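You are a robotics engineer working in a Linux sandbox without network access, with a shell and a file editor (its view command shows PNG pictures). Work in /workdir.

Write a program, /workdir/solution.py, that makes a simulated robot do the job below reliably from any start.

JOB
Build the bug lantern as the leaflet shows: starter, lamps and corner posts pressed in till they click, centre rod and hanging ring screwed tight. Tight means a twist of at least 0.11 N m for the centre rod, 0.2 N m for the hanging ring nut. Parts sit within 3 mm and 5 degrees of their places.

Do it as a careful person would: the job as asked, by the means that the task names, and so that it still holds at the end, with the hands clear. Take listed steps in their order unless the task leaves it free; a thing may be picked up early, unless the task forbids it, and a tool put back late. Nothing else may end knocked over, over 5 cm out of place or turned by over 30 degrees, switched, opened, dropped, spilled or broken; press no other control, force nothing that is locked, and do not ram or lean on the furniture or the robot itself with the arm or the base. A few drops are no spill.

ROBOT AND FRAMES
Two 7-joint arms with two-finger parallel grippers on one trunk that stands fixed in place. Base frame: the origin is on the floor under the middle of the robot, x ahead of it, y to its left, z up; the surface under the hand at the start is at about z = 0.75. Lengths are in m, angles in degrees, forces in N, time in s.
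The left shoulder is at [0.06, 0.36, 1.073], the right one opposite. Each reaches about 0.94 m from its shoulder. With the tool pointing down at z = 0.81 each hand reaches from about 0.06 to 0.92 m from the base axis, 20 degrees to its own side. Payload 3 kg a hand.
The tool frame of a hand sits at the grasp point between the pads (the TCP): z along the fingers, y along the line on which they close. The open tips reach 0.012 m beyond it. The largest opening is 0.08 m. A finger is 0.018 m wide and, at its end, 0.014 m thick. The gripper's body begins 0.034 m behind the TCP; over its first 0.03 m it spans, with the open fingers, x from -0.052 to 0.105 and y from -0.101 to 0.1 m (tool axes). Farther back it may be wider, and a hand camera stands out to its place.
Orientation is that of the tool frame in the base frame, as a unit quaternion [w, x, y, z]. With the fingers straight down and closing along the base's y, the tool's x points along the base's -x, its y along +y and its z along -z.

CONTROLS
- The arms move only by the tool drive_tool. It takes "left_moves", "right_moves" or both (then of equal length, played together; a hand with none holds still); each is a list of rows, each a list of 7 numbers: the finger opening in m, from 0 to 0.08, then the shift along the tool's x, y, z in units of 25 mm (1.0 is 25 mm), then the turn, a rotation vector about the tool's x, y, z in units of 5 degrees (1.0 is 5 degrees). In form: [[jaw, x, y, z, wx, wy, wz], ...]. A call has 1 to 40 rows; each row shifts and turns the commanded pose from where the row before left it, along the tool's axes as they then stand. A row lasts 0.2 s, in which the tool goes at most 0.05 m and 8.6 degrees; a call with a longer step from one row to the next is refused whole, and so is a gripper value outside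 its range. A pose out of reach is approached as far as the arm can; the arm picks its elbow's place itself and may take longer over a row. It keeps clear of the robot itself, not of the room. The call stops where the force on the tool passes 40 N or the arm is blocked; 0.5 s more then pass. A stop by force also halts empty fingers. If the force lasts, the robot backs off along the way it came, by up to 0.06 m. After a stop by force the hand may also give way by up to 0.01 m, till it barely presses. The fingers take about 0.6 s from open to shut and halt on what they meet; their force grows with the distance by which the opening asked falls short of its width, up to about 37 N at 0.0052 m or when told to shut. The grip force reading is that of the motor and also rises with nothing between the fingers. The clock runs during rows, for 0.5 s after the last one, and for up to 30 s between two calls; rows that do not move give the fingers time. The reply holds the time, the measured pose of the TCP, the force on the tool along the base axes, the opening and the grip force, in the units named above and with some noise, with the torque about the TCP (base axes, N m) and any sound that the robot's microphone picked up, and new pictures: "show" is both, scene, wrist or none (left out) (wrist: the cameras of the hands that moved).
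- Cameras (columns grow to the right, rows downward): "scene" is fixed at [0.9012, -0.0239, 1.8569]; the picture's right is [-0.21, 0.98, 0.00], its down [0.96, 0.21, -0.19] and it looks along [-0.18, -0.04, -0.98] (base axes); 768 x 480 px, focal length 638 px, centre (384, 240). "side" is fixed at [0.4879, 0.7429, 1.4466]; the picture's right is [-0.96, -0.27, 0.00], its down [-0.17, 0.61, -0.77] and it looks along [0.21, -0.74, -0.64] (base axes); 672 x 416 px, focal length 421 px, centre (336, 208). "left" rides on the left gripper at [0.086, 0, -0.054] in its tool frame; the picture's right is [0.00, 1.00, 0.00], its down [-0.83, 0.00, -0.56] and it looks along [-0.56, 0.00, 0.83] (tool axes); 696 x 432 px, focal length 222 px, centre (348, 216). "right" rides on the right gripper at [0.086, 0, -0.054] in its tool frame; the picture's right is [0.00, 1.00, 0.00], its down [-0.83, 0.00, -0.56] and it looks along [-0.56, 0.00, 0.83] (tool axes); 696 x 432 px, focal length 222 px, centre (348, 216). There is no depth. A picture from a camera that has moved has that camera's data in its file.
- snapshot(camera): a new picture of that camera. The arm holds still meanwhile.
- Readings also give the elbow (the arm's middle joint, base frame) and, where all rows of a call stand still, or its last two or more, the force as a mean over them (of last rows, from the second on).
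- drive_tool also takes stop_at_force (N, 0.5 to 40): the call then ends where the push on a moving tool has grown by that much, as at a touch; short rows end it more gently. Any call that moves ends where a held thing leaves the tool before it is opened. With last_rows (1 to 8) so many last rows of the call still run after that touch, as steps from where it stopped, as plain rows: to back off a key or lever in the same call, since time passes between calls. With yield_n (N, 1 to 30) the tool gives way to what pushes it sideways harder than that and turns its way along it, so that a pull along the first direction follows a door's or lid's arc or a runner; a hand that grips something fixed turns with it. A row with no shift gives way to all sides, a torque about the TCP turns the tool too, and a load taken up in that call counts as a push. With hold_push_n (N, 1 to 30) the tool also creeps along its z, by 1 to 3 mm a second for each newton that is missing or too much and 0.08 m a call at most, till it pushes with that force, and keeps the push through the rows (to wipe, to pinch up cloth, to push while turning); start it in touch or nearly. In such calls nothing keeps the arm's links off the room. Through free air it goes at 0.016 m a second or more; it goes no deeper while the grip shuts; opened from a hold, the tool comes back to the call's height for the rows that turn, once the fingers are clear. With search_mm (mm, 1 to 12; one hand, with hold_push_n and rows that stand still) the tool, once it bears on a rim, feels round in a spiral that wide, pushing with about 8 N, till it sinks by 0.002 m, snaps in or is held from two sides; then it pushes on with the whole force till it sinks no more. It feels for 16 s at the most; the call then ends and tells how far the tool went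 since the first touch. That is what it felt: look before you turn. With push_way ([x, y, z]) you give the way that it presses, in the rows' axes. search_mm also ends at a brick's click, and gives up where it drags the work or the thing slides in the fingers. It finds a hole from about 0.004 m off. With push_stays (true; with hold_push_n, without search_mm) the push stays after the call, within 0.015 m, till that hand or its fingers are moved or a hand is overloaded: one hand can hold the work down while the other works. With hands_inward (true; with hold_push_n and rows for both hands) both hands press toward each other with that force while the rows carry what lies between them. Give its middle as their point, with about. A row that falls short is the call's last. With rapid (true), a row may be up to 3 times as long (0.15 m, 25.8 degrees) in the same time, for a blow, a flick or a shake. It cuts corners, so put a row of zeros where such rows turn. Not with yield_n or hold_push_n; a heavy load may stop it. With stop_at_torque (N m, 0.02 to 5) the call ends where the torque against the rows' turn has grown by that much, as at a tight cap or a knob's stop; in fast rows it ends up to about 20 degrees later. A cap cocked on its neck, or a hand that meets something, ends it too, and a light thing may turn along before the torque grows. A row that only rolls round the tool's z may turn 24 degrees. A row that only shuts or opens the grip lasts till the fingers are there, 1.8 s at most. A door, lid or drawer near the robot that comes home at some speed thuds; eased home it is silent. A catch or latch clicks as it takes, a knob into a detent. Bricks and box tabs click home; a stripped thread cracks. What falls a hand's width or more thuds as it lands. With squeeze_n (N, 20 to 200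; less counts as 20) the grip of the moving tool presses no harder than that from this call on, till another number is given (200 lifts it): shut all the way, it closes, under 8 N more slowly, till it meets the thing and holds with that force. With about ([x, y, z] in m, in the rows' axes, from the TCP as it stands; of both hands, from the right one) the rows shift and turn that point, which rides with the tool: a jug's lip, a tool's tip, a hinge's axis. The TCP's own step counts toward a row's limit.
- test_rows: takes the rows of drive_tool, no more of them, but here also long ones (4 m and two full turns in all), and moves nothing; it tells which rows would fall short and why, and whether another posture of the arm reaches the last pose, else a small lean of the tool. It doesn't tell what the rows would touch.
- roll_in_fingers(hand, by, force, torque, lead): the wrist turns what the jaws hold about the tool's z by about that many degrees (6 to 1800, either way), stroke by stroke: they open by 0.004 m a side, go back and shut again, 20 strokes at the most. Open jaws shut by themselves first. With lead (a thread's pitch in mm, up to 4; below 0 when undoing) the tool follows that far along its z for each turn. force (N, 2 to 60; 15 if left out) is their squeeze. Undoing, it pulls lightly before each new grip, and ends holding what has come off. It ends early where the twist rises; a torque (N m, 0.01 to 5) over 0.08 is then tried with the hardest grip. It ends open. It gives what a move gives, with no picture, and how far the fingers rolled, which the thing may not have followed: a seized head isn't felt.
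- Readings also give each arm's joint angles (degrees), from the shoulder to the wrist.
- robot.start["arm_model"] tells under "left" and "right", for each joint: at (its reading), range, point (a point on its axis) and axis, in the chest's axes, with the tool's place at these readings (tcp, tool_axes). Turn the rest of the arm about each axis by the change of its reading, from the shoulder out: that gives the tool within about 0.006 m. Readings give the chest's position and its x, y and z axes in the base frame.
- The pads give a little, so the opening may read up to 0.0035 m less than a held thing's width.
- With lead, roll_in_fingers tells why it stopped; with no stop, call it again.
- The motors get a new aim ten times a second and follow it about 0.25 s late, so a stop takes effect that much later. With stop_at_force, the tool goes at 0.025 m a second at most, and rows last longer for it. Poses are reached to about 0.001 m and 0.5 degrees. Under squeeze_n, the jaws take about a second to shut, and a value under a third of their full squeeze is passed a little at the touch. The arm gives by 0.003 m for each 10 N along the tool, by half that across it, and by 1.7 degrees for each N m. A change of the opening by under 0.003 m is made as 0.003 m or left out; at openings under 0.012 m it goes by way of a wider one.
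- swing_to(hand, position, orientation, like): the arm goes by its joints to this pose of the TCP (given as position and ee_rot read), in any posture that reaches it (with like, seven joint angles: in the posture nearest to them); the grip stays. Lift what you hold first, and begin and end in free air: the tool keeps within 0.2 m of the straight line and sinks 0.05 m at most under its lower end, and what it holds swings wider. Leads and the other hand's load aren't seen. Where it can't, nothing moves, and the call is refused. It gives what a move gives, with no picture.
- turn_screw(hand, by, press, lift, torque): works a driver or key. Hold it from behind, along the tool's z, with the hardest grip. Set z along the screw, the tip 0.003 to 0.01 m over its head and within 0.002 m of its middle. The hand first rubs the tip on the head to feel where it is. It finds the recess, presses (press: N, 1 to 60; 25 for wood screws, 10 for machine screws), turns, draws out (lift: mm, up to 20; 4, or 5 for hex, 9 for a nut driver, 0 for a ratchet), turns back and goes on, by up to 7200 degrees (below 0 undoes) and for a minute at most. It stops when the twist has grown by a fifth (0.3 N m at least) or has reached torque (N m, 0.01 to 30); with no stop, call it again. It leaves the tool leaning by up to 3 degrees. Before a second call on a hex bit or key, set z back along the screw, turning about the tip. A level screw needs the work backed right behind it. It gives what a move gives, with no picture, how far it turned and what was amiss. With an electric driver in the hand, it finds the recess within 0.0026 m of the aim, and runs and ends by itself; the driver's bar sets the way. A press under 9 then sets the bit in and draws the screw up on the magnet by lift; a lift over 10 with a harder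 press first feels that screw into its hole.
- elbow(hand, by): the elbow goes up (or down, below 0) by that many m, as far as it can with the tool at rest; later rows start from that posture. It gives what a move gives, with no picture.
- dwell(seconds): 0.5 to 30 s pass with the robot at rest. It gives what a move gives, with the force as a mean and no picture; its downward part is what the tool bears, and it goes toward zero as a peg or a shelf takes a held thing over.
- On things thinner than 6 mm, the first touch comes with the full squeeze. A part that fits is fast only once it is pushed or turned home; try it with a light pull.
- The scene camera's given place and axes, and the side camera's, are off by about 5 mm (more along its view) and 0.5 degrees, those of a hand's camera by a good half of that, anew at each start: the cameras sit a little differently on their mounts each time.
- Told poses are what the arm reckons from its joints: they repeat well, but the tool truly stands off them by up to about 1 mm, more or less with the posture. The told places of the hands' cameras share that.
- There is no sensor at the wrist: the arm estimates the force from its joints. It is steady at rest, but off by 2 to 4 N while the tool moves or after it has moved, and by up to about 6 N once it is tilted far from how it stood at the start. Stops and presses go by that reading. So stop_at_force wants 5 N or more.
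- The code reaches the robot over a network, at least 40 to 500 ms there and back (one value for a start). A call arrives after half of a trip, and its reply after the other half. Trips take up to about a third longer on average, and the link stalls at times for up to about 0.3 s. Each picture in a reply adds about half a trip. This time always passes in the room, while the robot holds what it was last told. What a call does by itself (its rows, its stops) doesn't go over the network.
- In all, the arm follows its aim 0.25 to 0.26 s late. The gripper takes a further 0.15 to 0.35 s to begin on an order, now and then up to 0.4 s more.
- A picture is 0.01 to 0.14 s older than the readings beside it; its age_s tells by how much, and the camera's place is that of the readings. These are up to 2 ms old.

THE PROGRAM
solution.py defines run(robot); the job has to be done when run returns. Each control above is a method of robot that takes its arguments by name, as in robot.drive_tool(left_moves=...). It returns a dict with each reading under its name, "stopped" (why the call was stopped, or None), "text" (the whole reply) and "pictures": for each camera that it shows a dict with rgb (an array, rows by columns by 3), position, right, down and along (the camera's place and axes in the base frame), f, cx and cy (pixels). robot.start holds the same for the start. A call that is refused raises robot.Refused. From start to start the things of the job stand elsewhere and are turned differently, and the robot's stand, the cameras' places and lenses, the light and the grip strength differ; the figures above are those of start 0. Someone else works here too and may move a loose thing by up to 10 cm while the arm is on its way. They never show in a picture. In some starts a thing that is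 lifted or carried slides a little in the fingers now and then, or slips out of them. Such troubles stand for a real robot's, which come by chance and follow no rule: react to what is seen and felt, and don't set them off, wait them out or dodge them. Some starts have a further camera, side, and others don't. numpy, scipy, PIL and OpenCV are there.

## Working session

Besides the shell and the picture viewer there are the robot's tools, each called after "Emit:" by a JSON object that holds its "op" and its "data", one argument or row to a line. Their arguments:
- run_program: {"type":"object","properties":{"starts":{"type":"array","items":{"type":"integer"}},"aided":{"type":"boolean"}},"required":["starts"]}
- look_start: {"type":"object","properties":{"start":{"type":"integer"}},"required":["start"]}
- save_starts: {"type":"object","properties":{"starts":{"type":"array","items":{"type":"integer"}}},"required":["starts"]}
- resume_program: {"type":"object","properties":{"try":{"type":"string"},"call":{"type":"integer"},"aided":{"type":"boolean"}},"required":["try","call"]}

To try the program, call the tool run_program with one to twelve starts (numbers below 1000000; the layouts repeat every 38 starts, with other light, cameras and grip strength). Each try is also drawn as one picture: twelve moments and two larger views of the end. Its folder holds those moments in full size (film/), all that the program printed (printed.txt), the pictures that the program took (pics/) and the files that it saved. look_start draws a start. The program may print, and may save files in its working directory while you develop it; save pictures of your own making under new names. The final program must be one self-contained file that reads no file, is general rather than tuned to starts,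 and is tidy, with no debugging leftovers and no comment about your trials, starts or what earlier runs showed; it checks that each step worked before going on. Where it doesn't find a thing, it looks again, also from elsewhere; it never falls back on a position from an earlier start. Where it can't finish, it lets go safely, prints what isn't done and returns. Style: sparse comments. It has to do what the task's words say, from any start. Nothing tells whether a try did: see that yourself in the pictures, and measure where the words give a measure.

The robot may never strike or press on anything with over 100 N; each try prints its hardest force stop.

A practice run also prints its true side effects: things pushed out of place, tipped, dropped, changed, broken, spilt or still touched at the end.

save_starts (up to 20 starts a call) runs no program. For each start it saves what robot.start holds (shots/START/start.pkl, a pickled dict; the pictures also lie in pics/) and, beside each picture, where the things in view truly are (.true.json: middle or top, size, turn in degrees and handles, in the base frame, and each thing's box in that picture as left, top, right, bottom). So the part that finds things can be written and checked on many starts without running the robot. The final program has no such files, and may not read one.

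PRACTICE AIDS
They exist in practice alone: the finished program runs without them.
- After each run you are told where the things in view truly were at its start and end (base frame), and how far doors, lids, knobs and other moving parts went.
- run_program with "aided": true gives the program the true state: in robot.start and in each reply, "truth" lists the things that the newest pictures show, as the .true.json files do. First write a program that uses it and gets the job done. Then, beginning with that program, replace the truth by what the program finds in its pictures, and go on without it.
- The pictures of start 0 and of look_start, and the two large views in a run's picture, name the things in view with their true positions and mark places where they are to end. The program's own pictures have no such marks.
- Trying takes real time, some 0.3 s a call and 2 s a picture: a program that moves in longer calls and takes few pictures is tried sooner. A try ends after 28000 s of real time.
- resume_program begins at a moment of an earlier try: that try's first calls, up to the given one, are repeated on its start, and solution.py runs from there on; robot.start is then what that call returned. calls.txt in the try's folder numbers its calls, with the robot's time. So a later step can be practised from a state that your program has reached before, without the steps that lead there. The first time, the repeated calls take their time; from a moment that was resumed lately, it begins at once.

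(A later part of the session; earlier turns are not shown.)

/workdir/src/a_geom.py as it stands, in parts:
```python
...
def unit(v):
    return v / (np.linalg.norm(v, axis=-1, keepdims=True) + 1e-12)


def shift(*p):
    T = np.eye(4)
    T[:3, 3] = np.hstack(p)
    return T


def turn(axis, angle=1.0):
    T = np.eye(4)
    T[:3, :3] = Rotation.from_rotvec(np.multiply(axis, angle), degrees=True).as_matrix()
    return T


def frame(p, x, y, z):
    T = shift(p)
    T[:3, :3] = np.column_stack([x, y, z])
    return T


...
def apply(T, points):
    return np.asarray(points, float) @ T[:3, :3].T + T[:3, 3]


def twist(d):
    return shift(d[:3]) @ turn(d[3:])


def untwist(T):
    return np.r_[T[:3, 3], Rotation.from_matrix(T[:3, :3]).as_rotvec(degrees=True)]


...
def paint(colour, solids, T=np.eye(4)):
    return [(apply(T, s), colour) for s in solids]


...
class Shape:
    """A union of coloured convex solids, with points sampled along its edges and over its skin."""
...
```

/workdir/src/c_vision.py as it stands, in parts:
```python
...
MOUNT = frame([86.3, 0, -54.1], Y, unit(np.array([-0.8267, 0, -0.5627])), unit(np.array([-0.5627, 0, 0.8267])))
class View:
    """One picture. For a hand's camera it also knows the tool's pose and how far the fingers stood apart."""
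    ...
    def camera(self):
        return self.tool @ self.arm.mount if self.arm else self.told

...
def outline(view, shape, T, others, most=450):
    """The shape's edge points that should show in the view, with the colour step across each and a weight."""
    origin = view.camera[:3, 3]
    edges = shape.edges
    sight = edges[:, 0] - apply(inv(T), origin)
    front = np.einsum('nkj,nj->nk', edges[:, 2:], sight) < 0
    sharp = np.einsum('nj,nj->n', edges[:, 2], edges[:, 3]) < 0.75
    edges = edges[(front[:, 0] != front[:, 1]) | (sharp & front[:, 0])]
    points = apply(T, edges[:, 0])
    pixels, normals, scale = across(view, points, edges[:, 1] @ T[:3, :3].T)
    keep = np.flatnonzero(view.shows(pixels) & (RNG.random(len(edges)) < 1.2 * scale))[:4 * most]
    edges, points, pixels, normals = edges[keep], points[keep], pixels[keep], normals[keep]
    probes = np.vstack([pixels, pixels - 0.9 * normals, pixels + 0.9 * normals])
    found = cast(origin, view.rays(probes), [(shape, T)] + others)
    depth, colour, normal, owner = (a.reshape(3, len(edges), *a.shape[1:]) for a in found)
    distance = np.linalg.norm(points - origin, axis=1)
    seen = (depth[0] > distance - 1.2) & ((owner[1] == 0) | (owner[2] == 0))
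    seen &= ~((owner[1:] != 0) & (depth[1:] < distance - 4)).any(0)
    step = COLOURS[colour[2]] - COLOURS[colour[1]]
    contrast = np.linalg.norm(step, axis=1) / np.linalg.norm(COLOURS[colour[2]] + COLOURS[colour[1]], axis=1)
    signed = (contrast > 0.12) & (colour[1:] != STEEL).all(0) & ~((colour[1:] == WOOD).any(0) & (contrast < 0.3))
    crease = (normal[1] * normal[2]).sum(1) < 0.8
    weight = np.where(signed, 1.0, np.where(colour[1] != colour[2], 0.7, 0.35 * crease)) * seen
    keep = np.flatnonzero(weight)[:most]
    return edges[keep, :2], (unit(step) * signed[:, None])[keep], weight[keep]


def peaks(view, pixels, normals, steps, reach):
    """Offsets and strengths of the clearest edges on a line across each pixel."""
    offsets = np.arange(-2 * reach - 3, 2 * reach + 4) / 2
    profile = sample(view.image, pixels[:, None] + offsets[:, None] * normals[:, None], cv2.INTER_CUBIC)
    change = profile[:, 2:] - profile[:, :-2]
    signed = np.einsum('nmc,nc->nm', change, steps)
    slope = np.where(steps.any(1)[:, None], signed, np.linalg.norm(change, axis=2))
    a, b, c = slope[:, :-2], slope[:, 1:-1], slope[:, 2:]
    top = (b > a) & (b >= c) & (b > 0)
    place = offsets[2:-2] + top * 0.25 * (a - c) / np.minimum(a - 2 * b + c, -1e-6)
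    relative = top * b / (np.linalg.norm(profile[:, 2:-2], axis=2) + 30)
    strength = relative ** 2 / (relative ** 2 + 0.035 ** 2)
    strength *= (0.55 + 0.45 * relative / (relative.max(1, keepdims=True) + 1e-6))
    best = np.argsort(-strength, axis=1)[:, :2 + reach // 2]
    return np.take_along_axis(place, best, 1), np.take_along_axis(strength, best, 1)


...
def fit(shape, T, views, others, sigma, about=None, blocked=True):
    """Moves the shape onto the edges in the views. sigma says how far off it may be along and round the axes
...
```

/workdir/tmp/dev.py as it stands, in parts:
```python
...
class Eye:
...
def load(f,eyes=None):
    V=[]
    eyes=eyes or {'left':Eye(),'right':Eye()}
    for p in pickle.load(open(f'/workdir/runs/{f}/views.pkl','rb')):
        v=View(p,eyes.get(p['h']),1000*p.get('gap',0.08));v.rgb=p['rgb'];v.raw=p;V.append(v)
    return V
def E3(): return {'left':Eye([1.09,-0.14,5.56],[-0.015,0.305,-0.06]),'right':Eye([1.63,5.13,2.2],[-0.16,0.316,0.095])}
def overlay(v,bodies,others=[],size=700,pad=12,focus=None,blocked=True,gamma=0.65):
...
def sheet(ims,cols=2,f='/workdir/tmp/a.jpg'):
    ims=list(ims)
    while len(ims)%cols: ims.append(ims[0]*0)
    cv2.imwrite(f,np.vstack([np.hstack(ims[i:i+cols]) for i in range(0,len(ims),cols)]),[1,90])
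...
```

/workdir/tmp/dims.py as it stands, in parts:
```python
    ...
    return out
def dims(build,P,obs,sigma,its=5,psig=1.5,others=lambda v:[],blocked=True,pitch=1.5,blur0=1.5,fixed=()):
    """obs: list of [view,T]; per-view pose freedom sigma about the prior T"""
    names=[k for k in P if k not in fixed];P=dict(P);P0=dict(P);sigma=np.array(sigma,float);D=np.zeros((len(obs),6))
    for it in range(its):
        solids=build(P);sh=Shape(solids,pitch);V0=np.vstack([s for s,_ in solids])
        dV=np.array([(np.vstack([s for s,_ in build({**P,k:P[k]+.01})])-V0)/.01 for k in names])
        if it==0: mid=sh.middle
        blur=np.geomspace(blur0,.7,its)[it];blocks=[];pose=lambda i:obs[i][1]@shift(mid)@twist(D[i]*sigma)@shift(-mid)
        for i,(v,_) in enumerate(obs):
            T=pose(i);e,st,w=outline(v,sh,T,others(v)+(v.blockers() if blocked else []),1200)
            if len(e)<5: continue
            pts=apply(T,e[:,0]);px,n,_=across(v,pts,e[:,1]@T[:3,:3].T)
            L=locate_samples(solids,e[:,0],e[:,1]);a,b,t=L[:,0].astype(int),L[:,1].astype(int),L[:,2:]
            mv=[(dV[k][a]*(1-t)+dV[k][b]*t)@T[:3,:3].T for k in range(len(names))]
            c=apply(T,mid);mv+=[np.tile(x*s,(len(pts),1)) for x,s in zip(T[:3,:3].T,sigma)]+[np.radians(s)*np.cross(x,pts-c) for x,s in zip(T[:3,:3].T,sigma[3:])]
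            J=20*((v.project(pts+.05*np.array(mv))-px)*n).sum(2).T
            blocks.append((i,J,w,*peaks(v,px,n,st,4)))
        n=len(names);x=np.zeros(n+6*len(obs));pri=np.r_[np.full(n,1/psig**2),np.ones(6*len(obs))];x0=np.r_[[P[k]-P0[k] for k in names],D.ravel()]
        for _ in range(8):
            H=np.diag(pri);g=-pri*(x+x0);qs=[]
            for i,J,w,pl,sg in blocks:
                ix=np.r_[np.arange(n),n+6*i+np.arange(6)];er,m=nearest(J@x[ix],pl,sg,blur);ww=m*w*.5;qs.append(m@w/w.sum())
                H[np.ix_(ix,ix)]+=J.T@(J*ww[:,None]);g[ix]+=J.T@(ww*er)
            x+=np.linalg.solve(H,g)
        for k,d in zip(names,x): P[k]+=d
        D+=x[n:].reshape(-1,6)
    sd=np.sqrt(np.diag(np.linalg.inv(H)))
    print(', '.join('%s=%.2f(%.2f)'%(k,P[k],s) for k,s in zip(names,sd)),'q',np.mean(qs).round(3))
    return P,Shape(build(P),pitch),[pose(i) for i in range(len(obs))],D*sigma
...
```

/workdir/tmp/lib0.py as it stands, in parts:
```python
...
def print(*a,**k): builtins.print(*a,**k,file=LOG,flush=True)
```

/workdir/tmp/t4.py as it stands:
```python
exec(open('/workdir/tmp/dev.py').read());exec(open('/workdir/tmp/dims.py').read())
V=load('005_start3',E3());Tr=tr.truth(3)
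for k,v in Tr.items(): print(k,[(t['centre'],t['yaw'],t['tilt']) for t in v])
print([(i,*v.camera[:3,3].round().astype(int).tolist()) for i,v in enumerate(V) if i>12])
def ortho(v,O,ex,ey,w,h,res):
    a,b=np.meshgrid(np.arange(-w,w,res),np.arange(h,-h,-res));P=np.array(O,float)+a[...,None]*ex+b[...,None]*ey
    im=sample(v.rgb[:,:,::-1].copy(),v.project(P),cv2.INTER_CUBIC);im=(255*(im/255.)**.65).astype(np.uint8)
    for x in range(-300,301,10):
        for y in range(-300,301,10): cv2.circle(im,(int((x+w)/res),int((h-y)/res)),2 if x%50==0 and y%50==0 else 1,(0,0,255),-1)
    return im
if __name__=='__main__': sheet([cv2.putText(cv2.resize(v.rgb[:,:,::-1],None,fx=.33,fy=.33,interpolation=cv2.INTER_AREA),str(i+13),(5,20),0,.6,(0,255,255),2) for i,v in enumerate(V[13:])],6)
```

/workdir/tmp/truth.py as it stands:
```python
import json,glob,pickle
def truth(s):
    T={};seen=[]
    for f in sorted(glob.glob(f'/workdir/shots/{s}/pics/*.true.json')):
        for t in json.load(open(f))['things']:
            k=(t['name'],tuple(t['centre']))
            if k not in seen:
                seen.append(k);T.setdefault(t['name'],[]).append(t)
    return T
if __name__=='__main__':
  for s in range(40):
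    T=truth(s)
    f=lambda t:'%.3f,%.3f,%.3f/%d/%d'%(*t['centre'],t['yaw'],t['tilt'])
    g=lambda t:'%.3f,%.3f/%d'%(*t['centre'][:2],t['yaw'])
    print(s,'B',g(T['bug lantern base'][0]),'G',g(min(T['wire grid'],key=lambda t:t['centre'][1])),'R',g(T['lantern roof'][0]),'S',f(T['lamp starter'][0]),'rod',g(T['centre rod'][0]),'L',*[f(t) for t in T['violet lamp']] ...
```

View /workdir/tmp/a.jpg

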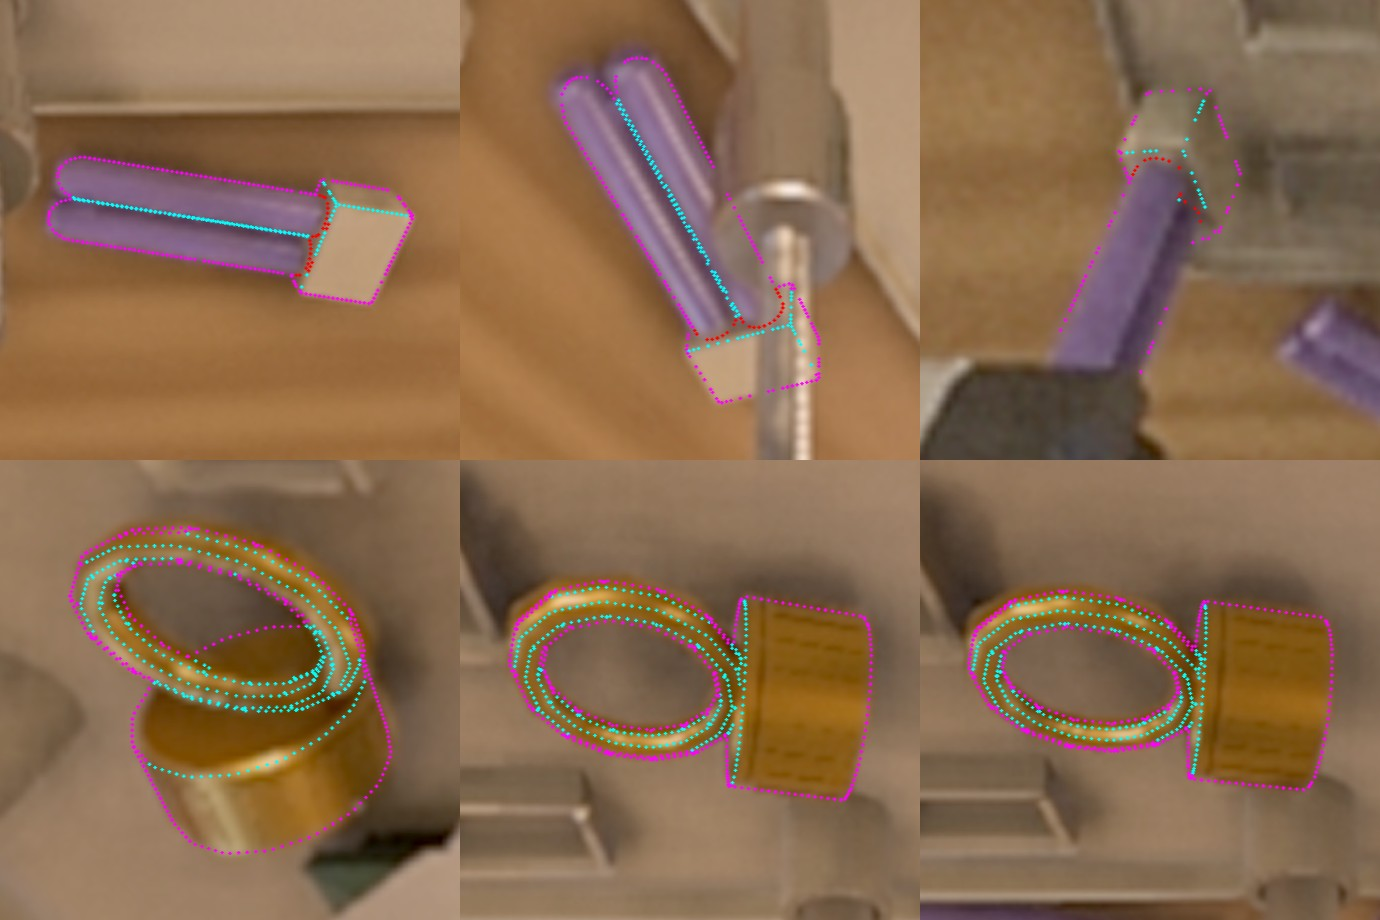

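```bash
cd /workdir; python3 - <<'E'
s=open('src/c_vision.py').read()
a=s.index("    step = COLOURS[colour[2]]");b=s.index("def peaks")
s=s[:a]+'''    step, mean = COLOURS[colour[2]] - COLOURS[colour[1]], COLOURS[colour[2]] + COLOURS[colour[1]]
    level = np.linalg.norm(mean, axis=1, keepdims=True)
    brighter = (step * mean).sum(1, keepdims=True) / level ** 2
    step = np.where(abs(brighter) > 0.25, step, step - brighter * mean)
    signed = (np.linalg.norm(step, axis=1) > 0.06 * level[:, 0]) & (colour[1:] != STEEL).all(0)
    step = unit(step) * np.where(abs(brighter) > 0.25, 1.0, 1.8) * signed[:, None]
    crease = (normal[1] * normal[2]).sum(1) < 0.8
    weight = np.where(signed, 1.0, np.where(colour[1] != colour[2], 0.7, 0.3 * crease)) * seen
    keep = np.flatnonzero(weight)[:most]
    return edges[keep, :2], step[keep], weight[keep]


'''+s[b:]
open('src/c_vision.py','w').write(s)
E
cat > tmp/t8.py <<'E'
exec(open('/workdir/tmp/dev.py').read());exec(open('/workdir/tmp/dims.py').read())
def fingers(p,gap=80):
    out=[]
    for side in (1,-1):
        sec=[([(p['py'],p['tz']),(p['ty'],p['tz']),(p['ey'],p['ez']),(p['py'],p['ez'])],p['w0']),
             ([(p['iy'],p['ez']),(p['ey'],p['ez']),(p['ky'],p['kz']),(p['jy'],p['kz'])],p['w1']),
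             ([(p['by'],p['kz']),(p['ky'],p['kz']),(p['ky'],-34),(p['cy'],-34)],p['w1'])]
        body=[np.array([(x,side*y,z) for y,z in o for x in (-w,w)]) for o,w in sec]
        out+=paint(PAD,[box(-p['pw'],p['pw'],side*p['p0'],side*p['py'],p['pz'],p['tz'])],shift(0,side*gap/2,0))+paint(WHITE,body,shift(0,side*gap/2,0))
    return out+paint(WHITE,[box(-12,p['px'],-100,100,-60,-34)])
P=dict(py=10.3,tz=12,ty=15.3,ey=15,ez=-4.6,w0=9,w1=10,iy=6.5,ky=25.5,kz=-22,jy=17,by=11.5,cy=10,pw=9,p0=0,pz=-4,px=12)
sh=Shape(fingers(P),1);obs=[]
for s in range(40):
    d=pickle.load(open(f'shots/{s}/start.pkl','rb'))
    for h in ('left','right'):
        v=View(d['pictures'][h],Eye(),80);v.rgb=d['pictures'][h]['rgb']
        T,q,H=fit(sh,v.tool,[v],[],[3,3,3,.1,.1,.1],about=v.camera,blocked=False);T,q,H=fit(sh,T,[v],[],[1,1,1,.2,.2,.2],about=v.camera,blocked=False);obs.append([v,T,q])
print(np.sort([o[2] for o in obs]).round(2)[::8]);obs=[o[:2] for o in obs]
P,sh,Ts,D=dims(fingers,P,obs,[1,1,1,.15,.15,.15],its=5,pitch=1,psig=1,blocked=False,fixed=['tz','p0'])
A=np.array([untwist(inv(v.tool)@T) for (v,_),T in zip(obs,Ts)]);print(A.mean(0),A.std(0))
print(untwist(inv(MOUNT)@inv(Ts[6])@obs[6][0].told),untwist(inv(MOUNT)@inv(Ts[7])@obs[7][0].told),untwist(inv(MOUNT)@inv(Ts[14])@obs[14][0].told))
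sheet([overlay(obs[i][0],[(sh,Ts[i])],blocked=False,focus=apply(Ts[i],box(-9,9,40,66,-34,12))) for i in (0,3,6,9)])
E
time python3 tmp/t8.py | tail -7
```

```text
[0.23 0.25 0.26 0.27 0.28 0.29 0.31 0.32 0.32 0.34]
py=10.97(0.02), ty=16.08(0.05), ey=16.15(0.04), ez=-5.03(0.03), w0=7.44(0.03), w1=9.60(0.02), iy=8.44(0.03), ky=26.96(0.03), kz=-21.80(0.03), jy=18.82(0.05), by=13.63(0.05), cy=10.40(0.09), pw=7.39(0.02), pz=-5.10(0.03), px=14.22(0.09) q 0.473
[-1.5  -0.02 -0.08  0.03 -0.09  0.03] [2.56 1.75 2.69 0.18 0.1  0.09]
[ 1.86 -1.23  4.12  0.08 -0.02 -0.07] [0.66 2.79 1.74 0.09 0.14 0.15] [ 2.62 -4.87 -1.71  0.08 -0.02 -0.04]
real	0m25.377s
user	0m36.026s
sys	0m2.211s
```

View /workdir/tmp/a.jpg

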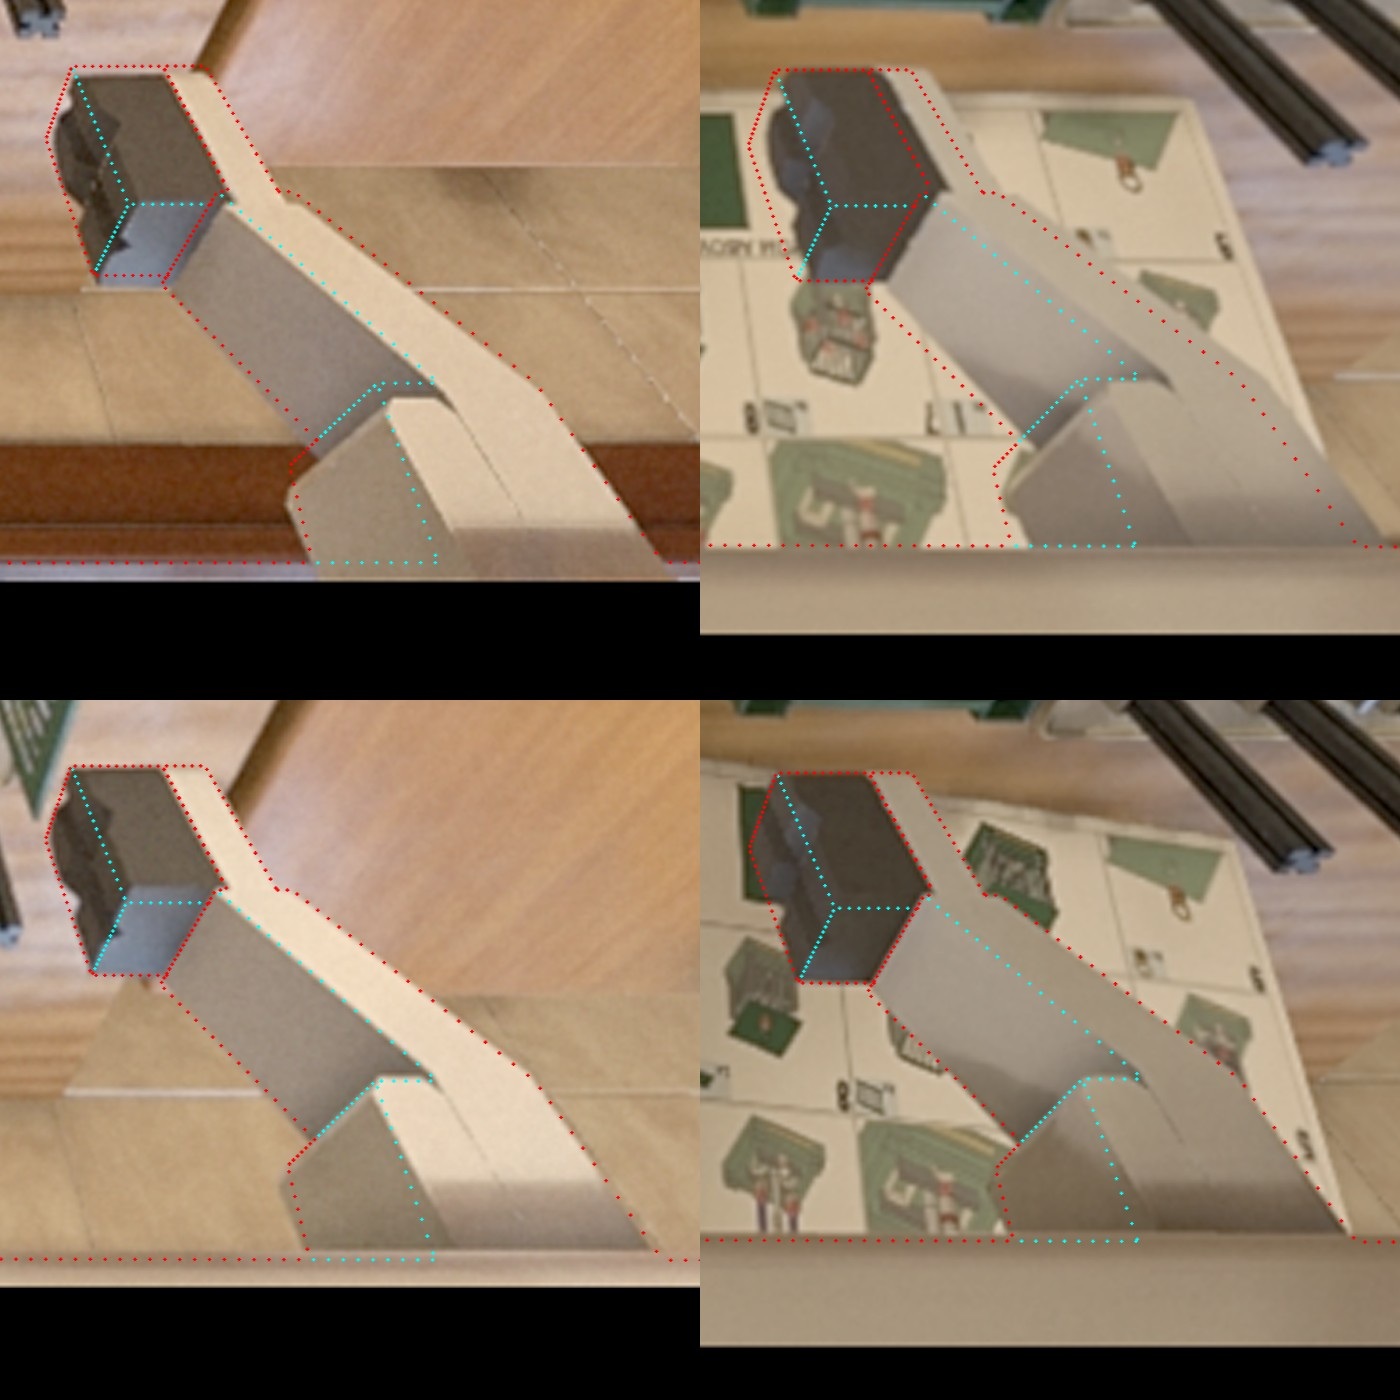

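```bash
cd /workdir; python3 - <<'E'
s=open('src/c_vision.py').read()
s=s.replace("    signed = (np.linalg.norm(step, axis=1) > 0.06 * level[:, 0]) & (colour[1:] != STEEL).all(0)\n",
"""    vague = (colour[1:] == STEEL).any(0) | ((colour[1:] == WHITE).any(0) & (abs(brighter[:, 0]) < 0.25))
    signed = (np.linalg.norm(step, axis=1) > 0.06 * level[:, 0]) & ~vague
""")
open('src/c_vision.py','w').write(s)
s=open('tmp/dims.py').read()
s=s.replace("D=np.zeros((len(obs),6))","G=[o[2] if len(o)>2 else i for i,o in enumerate(obs)];pre=[o[3] if len(o)>3 else np.eye(4) for o in obs];obs=[o[:2] for o in obs];nG=max(G)+1;D=np.zeros((nG,6))")
s=s.replace("twist(D[i]*sigma)@shift(-mid)","twist(D[G[i]]*sigma)@shift(-mid)@pre[i]").replace("if it==0: mid=sh.middle","if it==0: mid=sh.middle if centre is None else np.array(centre,float)").replace("fixed=()","fixed=(),centre=None")
s=s.replace("c=apply(T,mid);mv+=","T=T@inv(pre[i]);c=apply(T,mid);mv+=").replace("6*len(obs)","6*nG").replace("n+6*i+","n+6*G[i]+")
open('tmp/dims.py','w').write(s)
E
cat > tmp/t8.py <<'E'
exec(open('/workdir/tmp/dev.py').read());exec(open('/workdir/tmp/dims.py').read())
def finger(p):
    sec=[([(p['py'],p['tz']),(p['ty'],p['tz']),(p['ey'],p['ez']),(p['py'],p['ez'])],p['w0']),
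         ([(p['iy'],p['ez']),(p['fy'],p['ez']),(p['ky'],p['kz']),(p['jy'],p['kz'])],p['w1']),
         ([(p['by'],p['bz']),(p['ky'],p['kz']),(p['ky'],-30),(p['cy'],-30)],p['w1'])]
    body=[np.array([(x,y,z) for y,z in o for x in (-w,w)]) for o,w in sec]
    return paint(PAD,[box(-p['pw'],p['pw'],p['p0'],p['py'],p['pz'],p['tz'])])+paint(WHITE,body)
P=dict(py=10.5,tz=12,ty=16,ey=15.5,fy=15.5,ez=-4.8,w0=9,w1=10,iy=7.5,ky=26.2,kz=-22,bz=-22.5,jy=18,by=12.5,cy=11,pw=9,p0=0.5,pz=-4)
pres=lambda g:[shift(0,g/2,0),turn(Z,180)@shift(0,g/2,0)]
pair=lambda P,g:Shape([(apply(T,a),c) for T in pres(g) for a,c in finger(P)],1)
more={(79,'left'):load('009_start79'),(117,'left'):load('009_start117'),(41,'right'):load('009_start41'),(3,'right'):load('009_start3'),(231,'right'):load('009_start231'),(193,'right'):load('009_start193')}
groups=[]
for s in list(range(40))+[41,79,117,193,231]:
    d=pickle.load(open(f'shots/{s}/start.pkl','rb'))
    for h in ('left','right'):
        v=View(d['pictures'][h],Eye(),80);v.rgb=d['pictures'][h]['rgb']
        groups.append((s,h,[v]+[w for w in more.get((s,h),[]) if w.raw['h']==h and w.gap>15 and w.gap<70]))
for rnd in range(2):
    sh=pair(P,80);obs=[];qs=[]
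    for g,(s,h,vs) in enumerate(groups):
        v=vs[0];T,q,H=fit(sh,v.tool,[v],[],[3,3,3,.1,.1,.1],about=v.camera,blocked=False);T,q,H=fit(sh,T,[v],[],[1,1,1,.2,.2,.2],about=v.camera,blocked=False);qs.append(q)
        obs+=[[w,w.tool@inv(v.tool)@T,g,pre] for w in vs for pre in pres(w.gap)]
    print(np.sort(qs).round(2)[::9],len(obs))
    P,sh,Ts,D=dims(finger,P,obs,[1,1,1,.15,.15,.15],its=4,pitch=1,psig=1,blocked=False,fixed=['tz'],centre=(86,0,-54))
    M={o[2]:untwist(inv(MOUNT)@inv(T@inv(o[3]))@o[0].told) for o,T in zip(obs,Ts)};A=np.array(list(M.values()));print(A.mean(0),A.std(0),M[6],M[7],M[14])
ix=[i for i,o in enumerate(obs) if o[0].gap<70]
sheet([overlay(obs[i][0],[(sh,Ts[i])],blocked=False,size=460) for i in (0,6,12,ix[0],ix[-3],ix[-8])],3)
E
time python3 tmp/t8.py | tail -7
```

```text
[0.33 0.39 0.4  0.42 0.42 0.43 0.44 0.44 0.45 0.46] 204
py=11.13(0.02), ty=16.18(0.04), ey=16.42(0.05), fy=15.81(0.05), ez=-5.33(0.02), w0=7.54(0.03), w1=10.07(0.02), iy=8.44(0.03), ky=26.80(0.03), kz=-21.64(0.03), bz=-23.10(0.03), jy=18.62(0.04), by=12.36(0.04), cy=12.48(0.04), pw=7.49(0.02), p0=0.23(0.02), pz=-5.16(0.02) q 0.568
[ 0.05 -1.2  -1.09  0.08  0.01 -0.02] [1.87 1.84 3.57 0.07 0.09 0.12] [ 1.94 -1.29  3.58  0.14 -0.07 -0.07] [ 0.53  2.18  1.07 -0.07  0.16  0.14] [ 2.7  -3.92 -4.08 -0.02  0.01  0.04]
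[0.35 0.6  0.62 0.63 0.64 0.64 0.65 0.66 0.66 0.67] 204
py=11.09(0.02), ty=16.15(0.04), ey=16.38(0.05), fy=15.74(0.04), ez=-5.34(0.02), w0=7.41(0.03), w1=9.98(0.02), iy=8.32(0.02), ky=26.69(0.03), kz=-21.63(0.03), bz=-23.46(0.03), jy=18.50(0.04), by=11.97(0.04), cy=12.63(0.04), pw=7.38(0.02), p0=0.12(0.02), pz=-5.22(0.02) q 0.598
[ 0.02 -1.16 -0.71  0.07  0.   -0.02] [1.8  1.79 3.77 0.11 0.11 0.16] [ 1.74 -1.25  3.81  0.08 -0.01 -0.15] [ 0.52  2.4   1.26 -0.03  0.17  0.14] [ 2.65 -4.8  -2.11  0.15 -0.06 -0.08]
real	0m51.924s
user	1m10.064s
sys	0m5.340s
```

View /workdir/tmp/a.jpg

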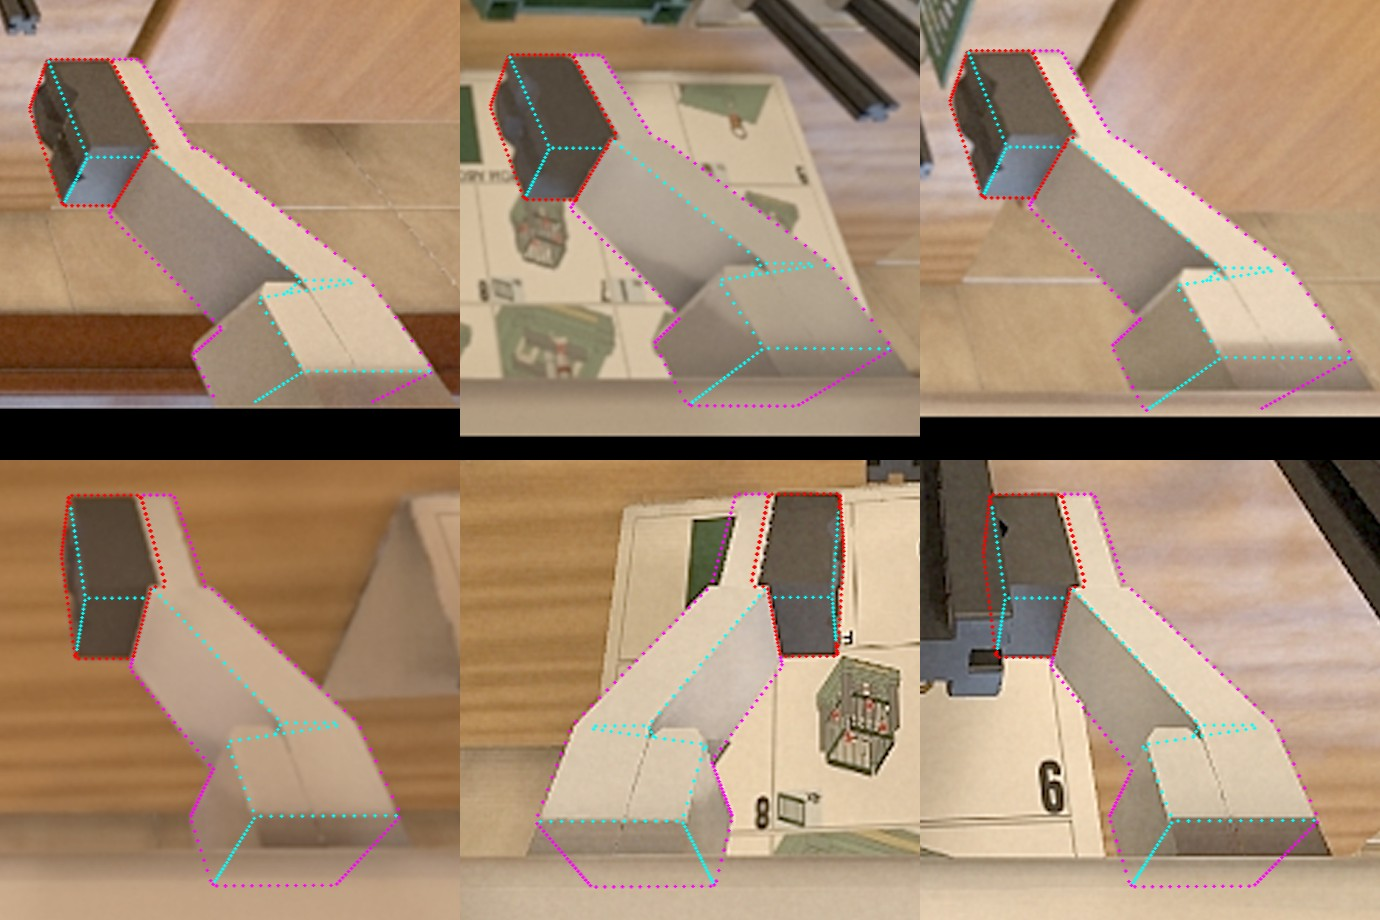

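```bash
cd /workdir; python3 - <<'E'
s=open('tmp/t8.py').read()
s=s.replace("P=dict(py=10.5","_S=Shape\ndef Shape(solids,pitch):\n    sh=_S(solids,pitch);e=sh.edges[:,0];y=abs(e[:,1]);y=y-(40 if y.max()>50 else 0);sh.edges=sh.edges[(y>2.5)&((e[:,2]>-17)|((y>20)&(e[:,2]>-28)&(abs(sh.edges[:,1,1])<.9)))];return sh\nP=dict(py=10.5")
s=s.replace("w0=9,","w0=8.75,").replace("pw=9,p0=0.5","pw=8.75,p0=0").replace("fixed=['tz']","fixed=['tz','p0','pw','w0','by','bz','cy']")
open('tmp/t8.py','w').write(s)
E
time python3 tmp/t8.py | tail -7
```

```text
[0.36 0.53 0.54 0.54 0.55 0.55 0.56 0.57 0.57 0.58] 204
py=9.94(0.04), ty=14.92(0.05), ey=15.08(0.05), fy=15.70(0.06), ez=-3.74(0.03), w1=9.48(0.02), iy=8.44(0.03), ky=26.72(0.05), kz=-20.10(0.06), jy=17.50(0.07), pz=-3.34(0.03) q 0.777
[ 0.13 -1.5   0.49  0.16  0.   -0.01] [1.88 1.89 3.47 0.06 0.06 0.15] [ 1.77 -1.7   5.25  0.1  -0.02 -0.12] [0.69 1.93 2.37 0.06 0.09 0.19] [ 2.58 -5.4  -0.49  0.04 -0.01 -0.07]
[0.79 0.82 0.84 0.85 0.85 0.86 0.87 0.88 0.88 0.89] 204
py=9.55(0.03), ty=14.47(0.04), ey=14.64(0.04), fy=15.29(0.05), ez=-3.54(0.03), w1=9.43(0.02), iy=8.12(0.03), ky=26.25(0.04), kz=-19.83(0.05), jy=17.06(0.06), pz=-3.16(0.03) q 0.835
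[-0.01 -1.32  1.61  0.1  -0.   -0.02] [1.82 1.81 3.83 0.12 0.08 0.16] [ 1.73 -1.36  5.92  0.19 -0.   -0.13] [0.48 2.28 3.46 0.06 0.19 0.12] [ 2.4  -5.02  0.22  0.13  0.06 -0.09]
real	0m39.104s
user	0m55.590s
sys	0m5.517s
```

View /workdir/tmp/a.jpg

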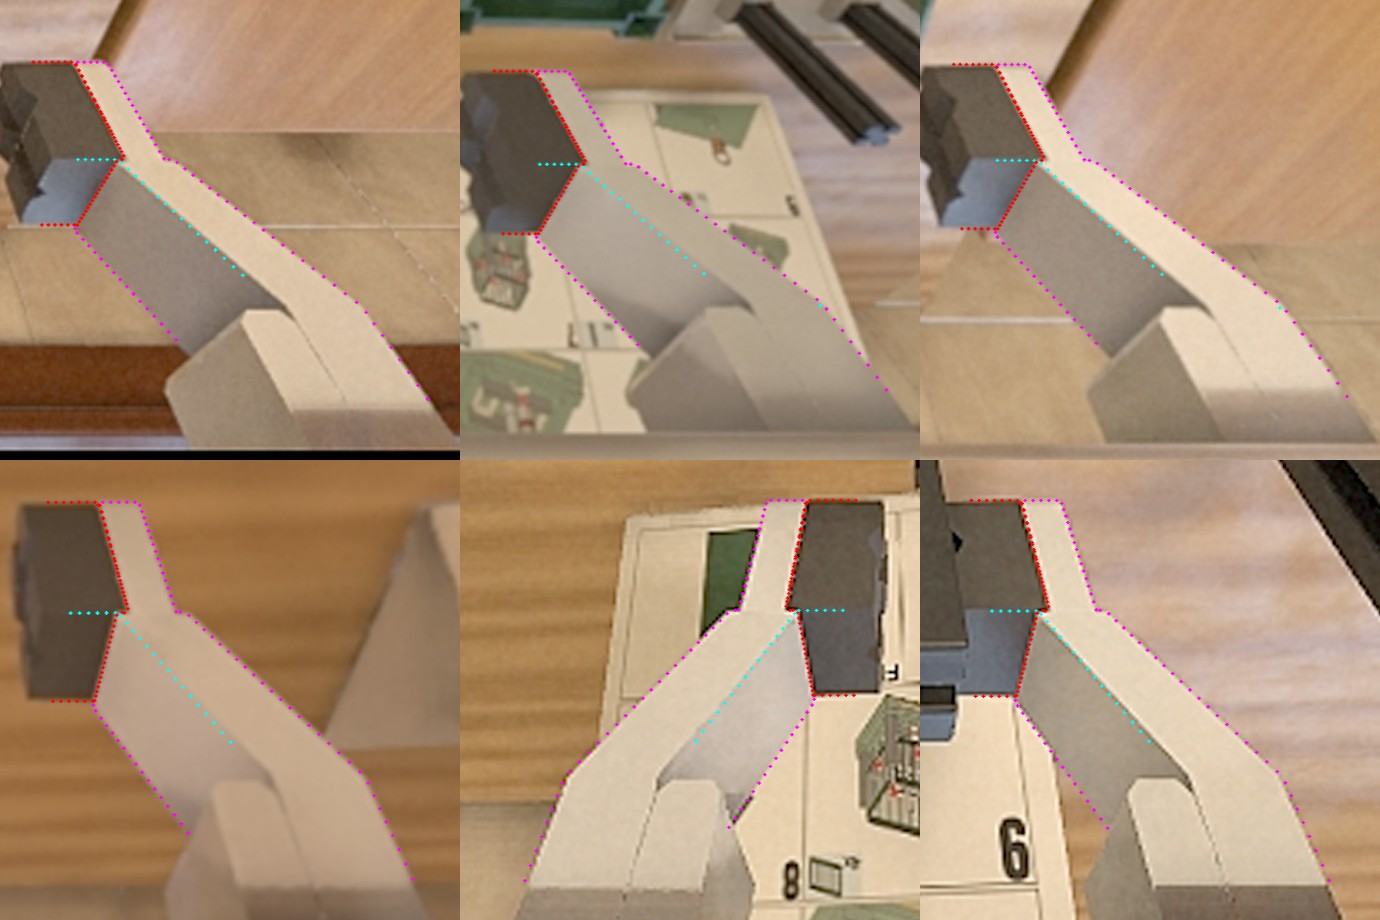

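```bash
cd /workdir; cat > tmp/t5.py <<'E'
__name__='x';exec(open('/workdir/tmp/t4.py').read())
W=load('007_start3',E3());ims=[]
for v in W[:4]:
    p,R=v.raw['poses']['right'];T=frame(p*1000,*R.T);c=apply(inv(T),v.camera[:3,3]);print(c)
    ex=T[:3,0] if abs(c[1])>abs(c[0]) else T[:3,1]
    ims.append(ortho(v,apply(T,[0,0,-100]),ex,-T[:3,2],140,130,.4))
sheet(ims)
E
python3 tmp/t5.py | tail -4
```

```text
[ -0.32 338.34 -30.17]
[-338.1     0.4   -29.75]
[ -1.11 238.23   5.5 ]
[-238.13   -1.13    5.67]
```

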